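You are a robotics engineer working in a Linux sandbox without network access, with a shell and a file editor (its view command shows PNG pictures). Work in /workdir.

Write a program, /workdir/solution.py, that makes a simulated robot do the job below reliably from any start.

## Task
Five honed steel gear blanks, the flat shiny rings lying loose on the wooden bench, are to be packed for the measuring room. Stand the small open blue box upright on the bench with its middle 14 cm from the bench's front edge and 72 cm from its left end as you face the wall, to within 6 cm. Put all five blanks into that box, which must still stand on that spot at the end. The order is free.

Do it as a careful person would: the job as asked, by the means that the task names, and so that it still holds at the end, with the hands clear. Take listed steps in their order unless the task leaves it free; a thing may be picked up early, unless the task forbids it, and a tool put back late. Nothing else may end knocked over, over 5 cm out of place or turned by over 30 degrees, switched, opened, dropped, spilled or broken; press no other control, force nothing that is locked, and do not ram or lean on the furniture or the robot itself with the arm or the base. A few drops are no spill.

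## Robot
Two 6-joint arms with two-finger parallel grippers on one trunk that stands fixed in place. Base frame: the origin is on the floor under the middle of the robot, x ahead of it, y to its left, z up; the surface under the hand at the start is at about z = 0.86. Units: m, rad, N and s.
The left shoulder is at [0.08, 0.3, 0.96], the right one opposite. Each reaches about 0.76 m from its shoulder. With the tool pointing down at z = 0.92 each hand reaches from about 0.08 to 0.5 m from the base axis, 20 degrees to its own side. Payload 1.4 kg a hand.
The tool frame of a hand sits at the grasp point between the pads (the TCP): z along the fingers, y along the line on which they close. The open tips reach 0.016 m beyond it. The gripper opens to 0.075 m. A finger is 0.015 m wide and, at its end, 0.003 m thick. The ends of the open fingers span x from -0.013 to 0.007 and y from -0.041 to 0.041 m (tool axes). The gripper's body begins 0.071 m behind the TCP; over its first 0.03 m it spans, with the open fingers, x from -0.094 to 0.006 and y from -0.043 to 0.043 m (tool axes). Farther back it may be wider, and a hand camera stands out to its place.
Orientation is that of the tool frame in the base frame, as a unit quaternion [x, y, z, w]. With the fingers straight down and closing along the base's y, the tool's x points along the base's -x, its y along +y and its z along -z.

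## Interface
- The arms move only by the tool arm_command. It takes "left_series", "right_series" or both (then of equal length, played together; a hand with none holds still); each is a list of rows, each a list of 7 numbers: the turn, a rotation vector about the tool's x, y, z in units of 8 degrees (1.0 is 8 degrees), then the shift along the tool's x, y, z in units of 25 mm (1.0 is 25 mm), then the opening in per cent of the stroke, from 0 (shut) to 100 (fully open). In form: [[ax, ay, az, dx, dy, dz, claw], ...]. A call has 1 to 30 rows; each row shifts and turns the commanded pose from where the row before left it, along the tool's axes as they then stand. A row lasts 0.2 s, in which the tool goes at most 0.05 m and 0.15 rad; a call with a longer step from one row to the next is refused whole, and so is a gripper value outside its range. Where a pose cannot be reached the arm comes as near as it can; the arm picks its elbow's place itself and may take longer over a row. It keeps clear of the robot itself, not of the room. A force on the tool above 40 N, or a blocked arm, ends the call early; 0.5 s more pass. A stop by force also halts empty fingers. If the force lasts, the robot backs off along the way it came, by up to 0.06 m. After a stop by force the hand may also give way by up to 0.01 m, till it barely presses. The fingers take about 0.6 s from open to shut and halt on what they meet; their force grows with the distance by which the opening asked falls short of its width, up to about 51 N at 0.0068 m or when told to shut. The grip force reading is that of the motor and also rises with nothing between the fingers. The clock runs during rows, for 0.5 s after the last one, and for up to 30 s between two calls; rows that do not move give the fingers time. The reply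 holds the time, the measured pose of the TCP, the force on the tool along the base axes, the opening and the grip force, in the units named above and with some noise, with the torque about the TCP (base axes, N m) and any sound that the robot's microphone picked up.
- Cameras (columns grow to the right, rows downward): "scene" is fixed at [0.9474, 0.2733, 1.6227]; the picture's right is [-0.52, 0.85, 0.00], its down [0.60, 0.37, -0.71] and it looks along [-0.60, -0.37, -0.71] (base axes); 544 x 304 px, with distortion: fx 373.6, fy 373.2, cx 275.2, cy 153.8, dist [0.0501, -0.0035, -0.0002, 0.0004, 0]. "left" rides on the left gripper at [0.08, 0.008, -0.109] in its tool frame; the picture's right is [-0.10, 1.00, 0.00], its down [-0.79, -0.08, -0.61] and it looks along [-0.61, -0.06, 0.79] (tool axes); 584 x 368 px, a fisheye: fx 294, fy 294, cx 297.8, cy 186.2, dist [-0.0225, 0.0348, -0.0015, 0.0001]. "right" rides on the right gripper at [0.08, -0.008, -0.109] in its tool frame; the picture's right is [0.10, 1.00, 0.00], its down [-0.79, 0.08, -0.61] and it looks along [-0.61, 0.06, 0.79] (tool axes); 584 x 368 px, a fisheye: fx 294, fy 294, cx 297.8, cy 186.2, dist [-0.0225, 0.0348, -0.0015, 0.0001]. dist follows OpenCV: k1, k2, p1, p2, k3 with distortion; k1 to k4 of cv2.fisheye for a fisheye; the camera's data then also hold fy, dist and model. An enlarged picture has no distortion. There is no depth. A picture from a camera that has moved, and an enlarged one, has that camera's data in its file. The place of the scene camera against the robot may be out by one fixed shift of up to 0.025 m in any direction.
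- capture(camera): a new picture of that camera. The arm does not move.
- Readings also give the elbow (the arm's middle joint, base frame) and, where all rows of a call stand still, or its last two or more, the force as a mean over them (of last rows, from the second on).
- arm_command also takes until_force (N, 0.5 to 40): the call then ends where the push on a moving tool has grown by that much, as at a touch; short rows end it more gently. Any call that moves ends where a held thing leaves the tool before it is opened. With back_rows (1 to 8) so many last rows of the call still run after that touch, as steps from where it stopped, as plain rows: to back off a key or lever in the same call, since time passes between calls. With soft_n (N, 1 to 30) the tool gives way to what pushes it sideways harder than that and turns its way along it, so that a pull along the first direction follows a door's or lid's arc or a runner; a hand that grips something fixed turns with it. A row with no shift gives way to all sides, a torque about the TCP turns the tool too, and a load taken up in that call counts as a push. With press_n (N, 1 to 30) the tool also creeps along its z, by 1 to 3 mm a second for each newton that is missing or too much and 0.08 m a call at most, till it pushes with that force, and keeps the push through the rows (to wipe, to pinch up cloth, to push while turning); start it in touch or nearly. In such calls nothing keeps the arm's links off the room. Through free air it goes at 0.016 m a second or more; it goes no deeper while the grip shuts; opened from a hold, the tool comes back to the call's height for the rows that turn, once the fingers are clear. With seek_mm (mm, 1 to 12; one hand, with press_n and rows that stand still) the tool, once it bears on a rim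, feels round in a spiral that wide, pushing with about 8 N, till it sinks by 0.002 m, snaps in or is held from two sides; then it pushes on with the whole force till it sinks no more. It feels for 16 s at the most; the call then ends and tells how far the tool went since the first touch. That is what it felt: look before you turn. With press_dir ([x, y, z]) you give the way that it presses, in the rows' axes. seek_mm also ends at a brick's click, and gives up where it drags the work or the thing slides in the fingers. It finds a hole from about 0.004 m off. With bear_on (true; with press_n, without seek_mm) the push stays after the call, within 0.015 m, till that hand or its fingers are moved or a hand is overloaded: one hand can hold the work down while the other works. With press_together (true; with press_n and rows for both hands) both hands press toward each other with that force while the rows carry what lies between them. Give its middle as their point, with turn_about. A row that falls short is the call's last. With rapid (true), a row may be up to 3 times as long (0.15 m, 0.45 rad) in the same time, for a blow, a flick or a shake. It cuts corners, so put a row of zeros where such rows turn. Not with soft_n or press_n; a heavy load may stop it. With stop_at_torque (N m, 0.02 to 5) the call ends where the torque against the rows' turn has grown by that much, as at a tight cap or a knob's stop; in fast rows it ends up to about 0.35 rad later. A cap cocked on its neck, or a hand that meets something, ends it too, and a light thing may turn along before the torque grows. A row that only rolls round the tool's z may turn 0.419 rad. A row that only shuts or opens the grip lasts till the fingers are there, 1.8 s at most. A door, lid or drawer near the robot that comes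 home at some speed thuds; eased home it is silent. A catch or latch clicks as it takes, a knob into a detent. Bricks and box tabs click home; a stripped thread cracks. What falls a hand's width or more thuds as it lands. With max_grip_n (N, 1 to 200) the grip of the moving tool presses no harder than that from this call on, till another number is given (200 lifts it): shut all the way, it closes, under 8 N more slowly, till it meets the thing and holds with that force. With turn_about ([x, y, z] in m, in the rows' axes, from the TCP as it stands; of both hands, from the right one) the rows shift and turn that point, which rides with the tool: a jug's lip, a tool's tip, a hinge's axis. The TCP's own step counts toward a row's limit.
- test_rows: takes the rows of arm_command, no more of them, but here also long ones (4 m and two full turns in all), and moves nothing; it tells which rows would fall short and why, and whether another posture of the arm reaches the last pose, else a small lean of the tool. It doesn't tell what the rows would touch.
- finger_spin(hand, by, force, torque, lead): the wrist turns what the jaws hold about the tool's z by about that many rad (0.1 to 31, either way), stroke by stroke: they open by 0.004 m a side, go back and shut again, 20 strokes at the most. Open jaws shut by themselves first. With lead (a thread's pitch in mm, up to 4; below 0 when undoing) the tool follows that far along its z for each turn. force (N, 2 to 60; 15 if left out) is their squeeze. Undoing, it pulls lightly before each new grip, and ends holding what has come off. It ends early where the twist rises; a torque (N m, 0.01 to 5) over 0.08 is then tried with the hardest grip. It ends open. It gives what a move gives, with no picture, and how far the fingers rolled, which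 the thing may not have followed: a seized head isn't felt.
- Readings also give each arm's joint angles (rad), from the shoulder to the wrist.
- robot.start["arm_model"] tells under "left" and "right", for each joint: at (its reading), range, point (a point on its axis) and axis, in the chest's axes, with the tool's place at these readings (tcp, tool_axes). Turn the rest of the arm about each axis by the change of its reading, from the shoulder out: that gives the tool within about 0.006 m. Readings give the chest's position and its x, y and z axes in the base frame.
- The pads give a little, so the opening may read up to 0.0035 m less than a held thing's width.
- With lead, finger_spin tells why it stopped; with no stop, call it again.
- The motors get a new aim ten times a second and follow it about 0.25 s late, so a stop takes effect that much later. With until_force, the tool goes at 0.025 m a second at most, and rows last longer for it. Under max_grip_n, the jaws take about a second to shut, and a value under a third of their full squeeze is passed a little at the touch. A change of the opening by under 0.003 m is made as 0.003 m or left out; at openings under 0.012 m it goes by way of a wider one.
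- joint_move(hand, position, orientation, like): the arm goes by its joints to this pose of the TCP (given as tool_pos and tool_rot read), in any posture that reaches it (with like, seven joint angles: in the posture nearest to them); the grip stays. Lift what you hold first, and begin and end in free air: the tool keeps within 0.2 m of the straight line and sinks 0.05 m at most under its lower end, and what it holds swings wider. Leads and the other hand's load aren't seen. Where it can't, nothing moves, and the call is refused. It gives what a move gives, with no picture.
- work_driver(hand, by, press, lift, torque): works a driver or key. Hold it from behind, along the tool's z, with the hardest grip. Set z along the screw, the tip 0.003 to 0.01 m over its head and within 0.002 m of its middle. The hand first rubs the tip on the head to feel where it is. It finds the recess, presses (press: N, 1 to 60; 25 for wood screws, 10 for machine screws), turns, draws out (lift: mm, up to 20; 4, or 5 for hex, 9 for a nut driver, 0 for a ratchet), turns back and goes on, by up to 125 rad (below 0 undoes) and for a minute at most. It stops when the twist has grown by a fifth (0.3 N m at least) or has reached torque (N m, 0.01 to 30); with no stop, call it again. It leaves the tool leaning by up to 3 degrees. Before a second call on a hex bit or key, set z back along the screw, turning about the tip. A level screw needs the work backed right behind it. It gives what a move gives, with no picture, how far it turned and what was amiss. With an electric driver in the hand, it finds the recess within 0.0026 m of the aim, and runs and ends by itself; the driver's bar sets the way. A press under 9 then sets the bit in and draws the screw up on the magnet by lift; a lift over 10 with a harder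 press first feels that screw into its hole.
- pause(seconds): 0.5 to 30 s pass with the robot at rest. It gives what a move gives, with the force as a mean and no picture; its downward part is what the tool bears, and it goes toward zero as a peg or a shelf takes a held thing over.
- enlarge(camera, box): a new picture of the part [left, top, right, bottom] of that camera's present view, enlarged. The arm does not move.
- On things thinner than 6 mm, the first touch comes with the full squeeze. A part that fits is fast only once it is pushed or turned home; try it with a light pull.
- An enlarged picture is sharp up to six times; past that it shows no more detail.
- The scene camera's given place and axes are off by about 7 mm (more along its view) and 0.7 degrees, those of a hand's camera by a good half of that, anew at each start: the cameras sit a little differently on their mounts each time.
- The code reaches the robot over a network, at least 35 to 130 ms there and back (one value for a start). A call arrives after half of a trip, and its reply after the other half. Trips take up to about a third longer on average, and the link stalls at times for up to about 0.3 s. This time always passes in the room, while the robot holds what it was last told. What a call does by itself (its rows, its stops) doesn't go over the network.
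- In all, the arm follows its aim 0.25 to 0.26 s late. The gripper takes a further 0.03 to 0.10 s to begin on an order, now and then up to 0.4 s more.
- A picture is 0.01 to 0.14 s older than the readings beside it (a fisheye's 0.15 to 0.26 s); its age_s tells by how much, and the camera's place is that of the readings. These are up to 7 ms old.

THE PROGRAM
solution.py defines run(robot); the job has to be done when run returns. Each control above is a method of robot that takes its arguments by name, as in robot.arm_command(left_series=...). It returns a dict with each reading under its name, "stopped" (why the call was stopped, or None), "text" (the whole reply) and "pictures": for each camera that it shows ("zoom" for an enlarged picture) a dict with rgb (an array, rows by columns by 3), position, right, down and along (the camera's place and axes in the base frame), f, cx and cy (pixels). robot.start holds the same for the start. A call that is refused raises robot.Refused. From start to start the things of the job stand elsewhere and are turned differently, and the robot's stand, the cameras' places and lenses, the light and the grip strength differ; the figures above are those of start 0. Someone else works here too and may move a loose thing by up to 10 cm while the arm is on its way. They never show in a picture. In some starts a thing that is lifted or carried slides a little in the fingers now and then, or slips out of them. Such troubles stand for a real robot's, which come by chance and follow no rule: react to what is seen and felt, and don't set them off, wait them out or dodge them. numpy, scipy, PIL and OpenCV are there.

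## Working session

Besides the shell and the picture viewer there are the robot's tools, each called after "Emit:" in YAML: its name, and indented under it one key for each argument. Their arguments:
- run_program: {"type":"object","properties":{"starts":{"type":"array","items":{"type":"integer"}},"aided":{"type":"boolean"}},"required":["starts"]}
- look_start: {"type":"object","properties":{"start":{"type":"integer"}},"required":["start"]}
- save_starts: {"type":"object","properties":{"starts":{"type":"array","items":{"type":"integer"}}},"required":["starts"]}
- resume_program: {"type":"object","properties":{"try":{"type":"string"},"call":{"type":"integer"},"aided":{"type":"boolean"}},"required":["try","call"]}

Start 0 reads:
time: 0.0
left_tool_pos: [0.3969, 0.3019, 0.8856]
left_tool_rot: [0.002, 1.0, 0.004, 0.001]
left_contact_force: [-0.7, -0.5, 0.5]
left_ft_torque: [0.01, 0.01, 0.03]
left_grip_width: 0.0751
left_finger_force: 0.1
left_joint angles: [-0.002, 0.464, 0.0, 1.628, 1.047, 1.578, -0.005]
left_elbow: [0.198, 0.2999, 1.196]
right_tool_pos: [0.3071, -0.2976, 0.8843]
right_tool_rot: [-0.004, 1.0, 0.003, 0.003]
right_contact_force: [-0.9, 0.2, 0.1]
right_ft_torque: [0.02, -0.01, 0.01]
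right_grip_width: 0.0751
right_finger_force: 0.2
right_joint angles: [0.005, 0.14, 0.0, 2.065, 0.932, 1.564, -0.003]
right_elbow: [0.1167, -0.3001, 1.2211]
chest position: [0.0, 0.0, 0.9601]
chest axes: [[1.0, 0.0, 0.0], [0.0, 1.0, 0.0], [0.0, 0.0, 1.0]]
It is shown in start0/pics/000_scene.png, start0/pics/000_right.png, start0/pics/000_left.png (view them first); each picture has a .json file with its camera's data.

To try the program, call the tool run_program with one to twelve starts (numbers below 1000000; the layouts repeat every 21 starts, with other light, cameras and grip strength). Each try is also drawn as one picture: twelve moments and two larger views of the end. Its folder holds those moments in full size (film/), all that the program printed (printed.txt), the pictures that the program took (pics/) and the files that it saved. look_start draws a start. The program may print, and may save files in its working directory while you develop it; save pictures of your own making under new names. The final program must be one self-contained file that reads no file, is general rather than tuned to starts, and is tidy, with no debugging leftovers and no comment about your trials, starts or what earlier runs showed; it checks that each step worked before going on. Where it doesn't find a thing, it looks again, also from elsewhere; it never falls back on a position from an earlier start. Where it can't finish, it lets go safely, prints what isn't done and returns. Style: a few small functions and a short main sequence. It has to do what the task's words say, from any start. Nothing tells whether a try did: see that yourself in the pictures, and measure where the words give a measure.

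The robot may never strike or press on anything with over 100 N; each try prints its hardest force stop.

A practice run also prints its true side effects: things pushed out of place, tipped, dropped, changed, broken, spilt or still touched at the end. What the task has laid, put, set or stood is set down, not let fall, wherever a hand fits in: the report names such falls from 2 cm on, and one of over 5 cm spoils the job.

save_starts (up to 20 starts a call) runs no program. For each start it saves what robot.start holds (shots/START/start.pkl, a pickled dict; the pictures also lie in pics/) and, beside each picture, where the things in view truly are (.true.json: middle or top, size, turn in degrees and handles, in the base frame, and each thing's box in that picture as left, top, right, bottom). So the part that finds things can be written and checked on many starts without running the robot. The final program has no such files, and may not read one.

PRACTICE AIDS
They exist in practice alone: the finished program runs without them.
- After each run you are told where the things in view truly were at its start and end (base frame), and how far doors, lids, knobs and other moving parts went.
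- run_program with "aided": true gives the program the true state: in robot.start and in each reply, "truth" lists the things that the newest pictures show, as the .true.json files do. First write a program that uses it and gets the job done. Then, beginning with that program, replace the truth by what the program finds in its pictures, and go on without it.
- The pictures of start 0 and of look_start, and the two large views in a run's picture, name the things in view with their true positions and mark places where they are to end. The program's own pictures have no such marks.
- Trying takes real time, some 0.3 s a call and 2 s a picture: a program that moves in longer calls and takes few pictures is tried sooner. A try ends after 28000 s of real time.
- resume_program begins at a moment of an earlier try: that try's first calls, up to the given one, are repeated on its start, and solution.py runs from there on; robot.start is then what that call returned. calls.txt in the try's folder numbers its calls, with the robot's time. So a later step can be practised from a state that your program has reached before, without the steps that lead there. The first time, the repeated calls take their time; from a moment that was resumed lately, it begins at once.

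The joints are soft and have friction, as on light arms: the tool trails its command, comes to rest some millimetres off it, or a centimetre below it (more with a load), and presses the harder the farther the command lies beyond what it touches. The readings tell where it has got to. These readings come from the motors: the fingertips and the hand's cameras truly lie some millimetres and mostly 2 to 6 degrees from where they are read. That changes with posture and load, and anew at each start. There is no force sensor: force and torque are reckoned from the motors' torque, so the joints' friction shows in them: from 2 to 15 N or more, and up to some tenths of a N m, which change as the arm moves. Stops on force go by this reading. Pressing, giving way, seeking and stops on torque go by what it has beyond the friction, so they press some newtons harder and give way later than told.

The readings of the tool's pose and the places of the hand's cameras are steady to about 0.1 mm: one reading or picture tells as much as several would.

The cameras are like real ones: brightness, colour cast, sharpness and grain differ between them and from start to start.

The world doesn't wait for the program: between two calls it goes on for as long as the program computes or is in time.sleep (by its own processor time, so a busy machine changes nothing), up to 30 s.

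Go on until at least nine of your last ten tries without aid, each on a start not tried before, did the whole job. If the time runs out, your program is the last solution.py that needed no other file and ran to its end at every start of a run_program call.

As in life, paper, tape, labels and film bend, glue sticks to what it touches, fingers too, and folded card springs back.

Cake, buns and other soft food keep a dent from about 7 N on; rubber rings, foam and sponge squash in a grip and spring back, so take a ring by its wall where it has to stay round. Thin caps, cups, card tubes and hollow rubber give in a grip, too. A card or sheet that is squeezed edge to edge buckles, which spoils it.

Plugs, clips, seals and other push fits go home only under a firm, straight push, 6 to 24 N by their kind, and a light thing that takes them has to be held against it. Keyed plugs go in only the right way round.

```bash
cd /workdir; ls -laR . | head -60; cat start0/pics/*.json; nproc; free -g; python3 -c "import cv2, scipy, numpy; print(cv2.__version__, scipy.__version__, numpy.__version__)"; pip list 2>/dev/null
```

```text
.:
total 16
drwxr-xr-x  4 agent agent 4096 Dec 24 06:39 .
drwxr-xr-x 22 root  root  4096 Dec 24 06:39 ..
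drwxr-xr-x  2 agent agent 4096 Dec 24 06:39 pics
drwxr-xr-x  3 agent agent 4096 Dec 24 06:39 start0

./pics:
total 8
drwxr-xr-x 2 agent agent 4096 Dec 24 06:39 .
drwxr-xr-x 4 agent agent 4096 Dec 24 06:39 ..

./start0:
total 12
drwxr-xr-x 3 agent agent 4096 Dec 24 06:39 .
drwxr-xr-x 4 agent agent 4096 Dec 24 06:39 ..
drwxr-xr-x 2 agent agent 4096 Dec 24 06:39 pics

./start0/pics:
total 884
drwxr-xr-x 2 agent agent   4096 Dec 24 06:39 .
drwxr-xr-x 3 agent agent   4096 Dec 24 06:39 ..
-rw-r--r-- 1 agent agent    276 Jan  1  1970 000_left.json
-rw-r--r-- 1 agent agent 289817 Jan  1  1970 000_left.png
-rw-r--r-- 1 agent agent    276 Jan  1  1970 000_right.json
-rw-r--r-- 1 agent agent 317379 Jan  1  1970 000_right.png
-rw-r--r-- 1 agent agent    276 Jan  1  1970 000_scene.json
-rw-r--r-- 1 agent agent 272404 Jan  1  1970 000_scene.png
{"position": [0.3171, 0.3087, 0.9943], "right": [0.1017, 0.9948, 0.0053], "down": [0.7862, -0.0837, 0.6123], "along": [0.6095, -0.0581, -0.7907], "f": 294.0, "cx": 297.8, "cy": 186.2, "fy": 294.0, "dist": [-0.0225, 0.0348, -0.0015, 0.0001], "model": "fisheye", "age_s": 0.229}{"position": [0.2261, -0.3071, 0.9922], "right": [-0.1061, 0.9944, 0.0052], "down": [0.7834, 0.0804, 0.6163], "along": [0.6124, 0.0694, -0.7874], "f": 294.0, "cx": 297.8, "cy": 186.2, "fy": 294.0, "dist": [-0.0225, 0.0348, -0.0015, 0.0001], "model": "fisheye", "age_s": 0.217}{"position": [0.9474, 0.2733, 1.6227], "right": [-0.5213, 0.8534, 0.0], "down": [0.6047, 0.3694, -0.7057], "along": [-0.6022, -0.3679, -0.7086], "f": 373.6, "cx": 275.2, "cy": 153.8, "fy": 373.2, "dist": [0.0501, -0.0035, -0.0002, 0.0004, 0], "model": "radial", "age_s": 0.08}2
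               total        used        free      shared  buff/cache   available
Mem:               3           0           3           0           0           3
Swap:              0           0           0
4.12.0 1.16.1 2.3.5
```

View /workdir/start0/pics/000_scene.png

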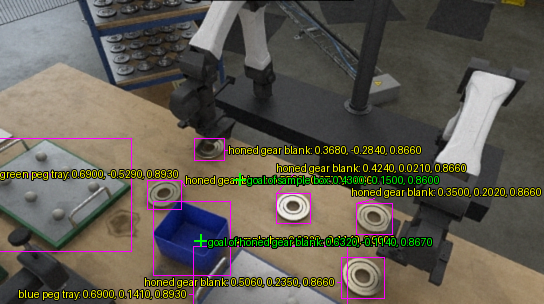

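View /workdir/start0/pics/000_left.png

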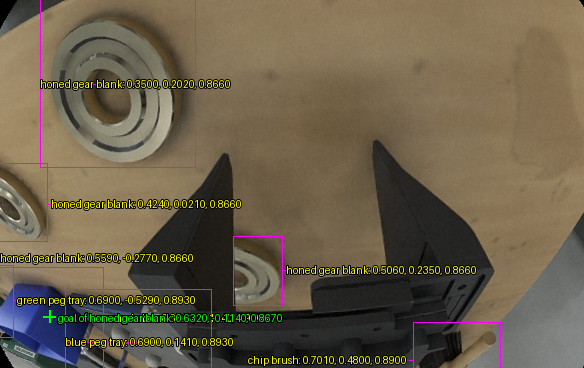

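View /workdir/start0/pics/000_right.png

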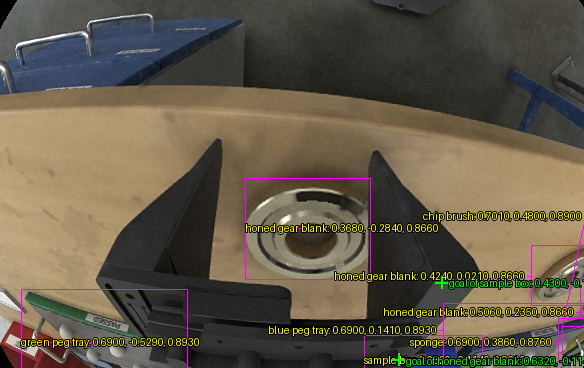

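Emit:
save_starts:
  starts: [0,1,2,3,4,5,6,7,8,9,10,11,12,13,14,15,16,17,18,19]

```text
shots/0: start.pkl, pics/000_scene.true.json, pics/000_right.true.json, pics/000_left.true.json
shots/1: start.pkl, pics/000_scene.true.json, pics/000_right.true.json, pics/000_left.true.json
shots/2: start.pkl, pics/000_scene.true.json, pics/000_right.true.json, pics/000_left.true.json
shots/3: start.pkl, pics/000_scene.true.json, pics/000_right.true.json, pics/000_left.true.json
shots/4: start.pkl, pics/000_scene.true.json, pics/000_right.true.json, pics/000_left.true.json
shots/5: start.pkl, pics/000_scene.true.json, pics/000_right.true.json, pics/000_left.true.json
shots/6: start.pkl, pics/000_scene.true.json, pics/000_right.true.json, pics/000_left.true.json
shots/7: start.pkl, pics/000_scene.true.json, pics/000_right.true.json, pics/000_left.true.json
shots/8: start.pkl, pics/000_scene.true.json, pics/000_right.true.json, pics/000_left.true.json
shots/9: start.pkl, pics/000_scene.true.json, pics/000_right.true.json, pics/000_left.true.json
shots/10: start.pkl, pics/000_scene.true.json, pics/000_right.true.json, pics/000_left.true.json
shots/11: start.pkl, pics/000_scene.true.json, pics/000_right.true.json, pics/000_left.true.json
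shots/12: start.pkl, pics/000_scene.true.json, pics/000_right.true.json, pics/000_left.true.json
shots/13: start.pkl, pics/000_scene.true.json, pics/000_right.true.json, pics/000_left.true.json
shots/14: start.pkl, pics/000_scene.true.json, pics/000_right.true.json, pics/000_left.true.json
shots/15: start.pkl, pics/000_scene.true.json, pics/000_right.true.json, pics/000_left.true.json
shots/16: start.pkl, pics/000_scene.true.json, pics/000_right.true.json, pics/000_left.true.json
shots/17: start.pkl, pics/000_scene.true.json, pics/000_right.true.json, pics/000_left.true.json
shots/18: start.pkl, pics/000_scene.true.json, pics/000_right.true.json, pics/000_left.true.json
shots/19: start.pkl, pics/000_scene.true.json, pics/000_right.true.json, pics/000_left.true.json
```

```bash
cd /workdir; ls -R shots/0; cat shots/0/pics/000_scene.true.json; echo; python3 -c "
import pickle, numpy as np
d=pickle.load(open('shots/0/start.pkl','rb'))
for k,v in d.items():
    if k=='pictures':
        for c,p in v.items():
            print(c,{a:(b.shape if a=='rgb' else b) for a,b in p.items()})
    else: print(k,':',v)
"
```

```text
shots/0:
pics
start.pkl

shots/0/pics:
000_left.json
000_left.png
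000_left.true.json
000_right.json
000_right.png
000_right.true.json
000_scene.json
000_scene.png
000_scene.true.json
{"time_s": 0.0, "things": [{"name": "sample box", "centre": [0.632, -0.114, 0.9], "size": [0.1, 0.13, 0.08], "yaw": -173.0, "tilt": 0, "foot_top_z": [0.86, 0.94], "box": [153, 201, 230, 275]}, {"name": "checking bench top", "top": [0.69, -0.23, 0.86], "size": [1.56, 0.76], "yaw": 90.0}, {"name": "honed gear blank", "centre": [0.35, 0.202, 0.866], "size": [0.084, 0.083, 0.012], "yaw": 81.0, "tilt": 0, "foot_top_z": [0.86, 0.872], "box": [356, 203, 392, 234]}, {"name": "honed gear blank", "centre": [0.506, 0.235, 0.866], "size": [0.084, 0.083, 0.012], "yaw": -17.0, "tilt": 0, "foot_top_z": [0.86, 0.872], "box": [341, 257, 384, 298]}, {"name": "honed gear blank", "centre": [0.368, -0.284, 0.866], "size": [0.084, 0.083, 0.011], "yaw": -74.0, "tilt": 0, "foot_top_z": [0.86, 0.871], "box": [194, 138, 224, 160]}, {"name": "honed gear blank", "centre": [0.559, -0.277, 0.866], "size": [0.084, 0.083, 0.012], "yaw": 178.0, "tilt": 0, "foot_top_z": [0.86, 0.872], "box": [147, 180, 181, 209]}, {"name": "honed gear blank", "centre": [0.424, 0.021, 0.866], "size": [0.084, 0.083, 0.012], "yaw": -64.0, "tilt": 0, "foot_top_z": [0.86, 0.872], "box": [276, 193, 310, 223]}, {"name": "sponge", "centre": [0.69, 0.386, 0.876], "corners": [[0.645, 0.416, 0.863], [0.645, 0.356, 0.863], [0.735, 0.356, 0.889], [0.735, 0.416, 0.863]], "top_z": 0.892}, {"name": "blue peg tray", "centre": [0.69, 0.141, 0.893], "size": [0.33, 0.21, 0.065], "yaw": -90.0, "tilt": 0, "foot_top_z": [0.86, 0.925], "handles": [[0.69, 0.299, 0.92], [0.69, -0.017, 0.92]], "box": [193, 246, 347, 308]}, {"name": "chip brush", "centre": [0.701, 0.48, 0.89], "size": [0.212, 0.036, 0.06], "yaw": -180.0, "tilt": 0, "foot_top_z":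 [0.86, 0.92], "handles": [[0.65, 0.48, 0.91]]}, {"name": "green peg tray", "centre": [0.69, -0.529, 0.893], "size": [0.33, 0.21, 0.065], "yaw": -90.0, "tilt": 0, "foot_top_z": [0.86, 0.925], "handles": [[0.69, -0.371, 0.92], [0.69, -0.687, 0.92]], "box": [-2, 138, 131, 251]}]}
stopped : None
text : time: 0.0
left_tool_pos: [0.3969, 0.3019, 0.8856]
left_tool_rot: [0.002, 1.0, 0.004, 0.001]
left_contact_force: [-0.7, -0.5, 0.5]
left_ft_torque: [0.01, 0.01, 0.03]
left_grip_width: 0.0751
left_finger_force: 0.1
left_joint angles: [-0.002, 0.464, 0.0, 1.628, 1.047, 1.578, -0.005]
left_elbow: [0.198, 0.2999, 1.196]
right_tool_pos: [0.3071, -0.2976, 0.8843]
right_tool_rot: [-0.004, 1.0, 0.003, 0.003]
right_contact_force: [-0.9, 0.2, 0.1]
right_ft_torque: [0.02, -0.01, 0.01]
right_grip_width: 0.0751
right_finger_force: 0.2
right_joint angles: [0.005, 0.14, 0.0, 2.065, 0.932, 1.564, -0.003]
right_elbow: [0.1167, -0.3001, 1.2211]
chest position: [0.0, 0.0, 0.9601]
chest axes: [[1.0, 0.0, 0.0], [0.0, 1.0, 0.0], [0.0, 0.0, 1.0]]
time : 0.0
left_tool_pos : [0.3969, 0.3019, 0.8856]
left_tool_rot : [0.002, 1.0, 0.004, 0.001]
left_contact_force : [-0.7, -0.5, 0.5]
left_ft_torque : [0.01, 0.01, 0.03]
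left_grip_width : 0.0751
left_finger_force : 0.1
left_joint angles : [-0.002, 0.464, 0.0, 1.628, 1.047, 1.578, -0.005]
left_elbow : [0.198, 0.2999, 1.196]
right_tool_pos : [0.3071, -0.2976, 0.8843]
right_tool_rot : [-0.004, 1.0, 0.003, 0.003]
right_contact_force : [-0.9, 0.2, 0.1]
right_ft_torque : [0.02, -0.01, 0.01]
right_grip_width : 0.0751
right_finger_force : 0.2
right_joint angles : [0.005, 0.14, 0.0, 2.065, 0.932, 1.564, -0.003]
right_elbow : [0.1167, -0.3001, 1.2211]
chest position : [0.0, 0.0, 0.9601]
chest axes : [[1.0, 0.0, 0.0], [0.0, 1.0, 0.0], [0.0, 0.0, 1.0]]
scene {'position': array([0.9474, 0.2733, 1.6227]), 'right': array([-0.5213,  0.8534,  0.    ]), 'down': array([ 0.6047,  0.3694, -0.7057]), 'along': array([-0.6022, -0.3679, -0.7086]), 'f': 373.6, 'cx': 275.2, 'cy': 153.8, 'fy': 373.2, 'dist': array([ 0.0501, -0.0035, -0.0002,  0.0004,  0.    ]), 'model': 'radial', 'age_s': 0.08, 'rgb': (304, 544, 3)}
right {'position': array([ 0.2261, -0.3071,  0.9922]), 'right': array([-0.1061,  0.9944,  0.0052]), 'down': array([0.7834, 0.0804, 0.6163]), 'along': array([ 0.6124,  0.0694, -0.7874]), 'f': 294.0, 'cx': 297.8, 'cy': 186.2, 'fy': 294.0, 'dist': array([-0.0225,  0.0348, -0.0015,  0.0001]), 'model': 'fisheye', 'age_s': 0.217, 'rgb': (368, 584, 3)}
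left {'position': array([0.3171, 0.3087, 0.9943]), 'right': array([0.1017, 0.9948, 0.0053]), 'down': array([ 0.7862, -0.0837,  0.6123]), 'along': array([ 0.6095, -0.0581, -0.7907]), 'f': 294.0, 'cx': 297.8, 'cy': 186.2, 'fy': 294.0, 'dist': array([-0.0225,  0.0348, -0.0015,  0.0001]), 'model': 'fisheye', 'age_s': 0.229, 'rgb': (368, 584, 3)}
arm_model : {'left': {'at': [-0.00175, 0.46496, 0.0, 1.62787, 1.04737, 1.57743, -0.00541], 'range': [[-2.58309, 3.01942], [-1.53589, 2.05949], [0.0, 0.0], [0.03491, 3.05433], [-1.53589, 1.53589], [0.03491, 3.10669], [-2.05949, 2.05949]], 'point': [[0.06, 0.3, -0.0409], [0.08, 0.3, 0.0], [0.08, 0.3, 0.0], [0.1984, 0.3002, 0.236], [0.4407, 0.3006, 0.1658], [0.4803, 0.3007, 0.0919], [0.4408, 0.3009, 0.0565]], 'axis': [[0.0, 0.0, -1.0], [-0.0017, 1.0, 0.0], [0.0, 0.0, 0.0], [-0.0017, 1.0, 0.0], [-0.0017, 1.0, 0.0], [1.0, 0.0017, 0.0014], [-0.0014, -0.0067, 1.0]], 'slides': [False, False, False, False, False, False, False], 'tcp': [0.397, 0.3019, -0.0745], 'tool_axes': [[-1.0, 0.0038, -0.0014], [0.0038, 1.0, 0.0067], [0.0014, 0.0067, -1.0]]}, 'right': {'at': [0.00506, 0.13893, 0.0, 2.06455, 0.93235, 1.56364, -0.00384], 'range': [[-2.58309, 3.01942], [-1.53589, 2.05949], [0.0, 0.0], [0.03491, 3.05433], [-1.53589, 1.53589], [0.03491, 3.10669], [-2.05949, 2.05949]], 'point': [[0.06, -0.3, -0.0409], [0.08, -0.2999, 0.0], [0.08, -0.2999, 0.0], [0.1166, -0.2997, 0.2615], [0.3496, -0.2985, 0.165], [0.3895, -0.2983, 0.0912], [0.3502, -0.2983, 0.0557]], 'axis': [[0.0, 0.0, 1.0], [-0.0051, 1.0, 0.0], [0.0, 0.0, 0.0], [-0.0051, 1.0, 0.0], [-0.0051, 1.0, 0.0], [-1.0, -0.0051, -0.0057], [0.0057, 0.0071, -1.0]], 'slides': [False, False, False, False, False, False, False], 'tcp': [0.307, -0.2977, -0.0756], 'tool_axes': [[-0.9999, -0.009, -0.0057], [-0.009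, 0.9999, 0.0071], [0.0057, 0.0071, -1.0]]}}
```

Emit:
save_starts:
  starts: [20,21,22,23,24,25,26,27,28,29,30,31,32,33,34,35,36,37,38,39]

```text
shots/20: start.pkl, pics/000_scene.true.json, pics/000_right.true.json, pics/000_left.true.json
shots/21: start.pkl, pics/000_scene.true.json, pics/000_right.true.json, pics/000_left.true.json
shots/22: start.pkl, pics/000_scene.true.json, pics/000_right.true.json, pics/000_left.true.json
shots/23: start.pkl, pics/000_scene.true.json, pics/000_right.true.json, pics/000_left.true.json
shots/24: start.pkl, pics/000_scene.true.json, pics/000_right.true.json, pics/000_left.true.json
shots/25: start.pkl, pics/000_scene.true.json, pics/000_right.true.json, pics/000_left.true.json
shots/26: start.pkl, pics/000_scene.true.json, pics/000_right.true.json, pics/000_left.true.json
shots/27: start.pkl, pics/000_scene.true.json, pics/000_right.true.json, pics/000_left.true.json
shots/28: start.pkl, pics/000_scene.true.json, pics/000_right.true.json, pics/000_left.true.json
shots/29: start.pkl, pics/000_scene.true.json, pics/000_right.true.json, pics/000_left.true.json
shots/30: start.pkl, pics/000_scene.true.json, pics/000_right.true.json, pics/000_left.true.json
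shots/31: start.pkl, pics/000_scene.true.json, pics/000_right.true.json, pics/000_left.true.json
shots/32: start.pkl, pics/000_scene.true.json, pics/000_right.true.json, pics/000_left.true.json
shots/33: start.pkl, pics/000_scene.true.json, pics/000_right.true.json, pics/000_left.true.json
shots/34: start.pkl, pics/000_scene.true.json, pics/000_right.true.json, pics/000_left.true.json
shots/35: start.pkl, pics/000_scene.true.json, pics/000_right.true.json, pics/000_left.true.json
shots/36: start.pkl, pics/000_scene.true.json, pics/000_right.true.json, pics/000_left.true.json
shots/37: start.pkl, pics/000_scene.true.json, pics/000_right.true.json, pics/000_left.true.json
shots/38: start.pkl, pics/000_scene.true.json, pics/000_right.true.json, pics/000_left.true.json
shots/39: start.pkl, pics/000_scene.true.json, pics/000_right.true.json, pics/000_left.true.json
```

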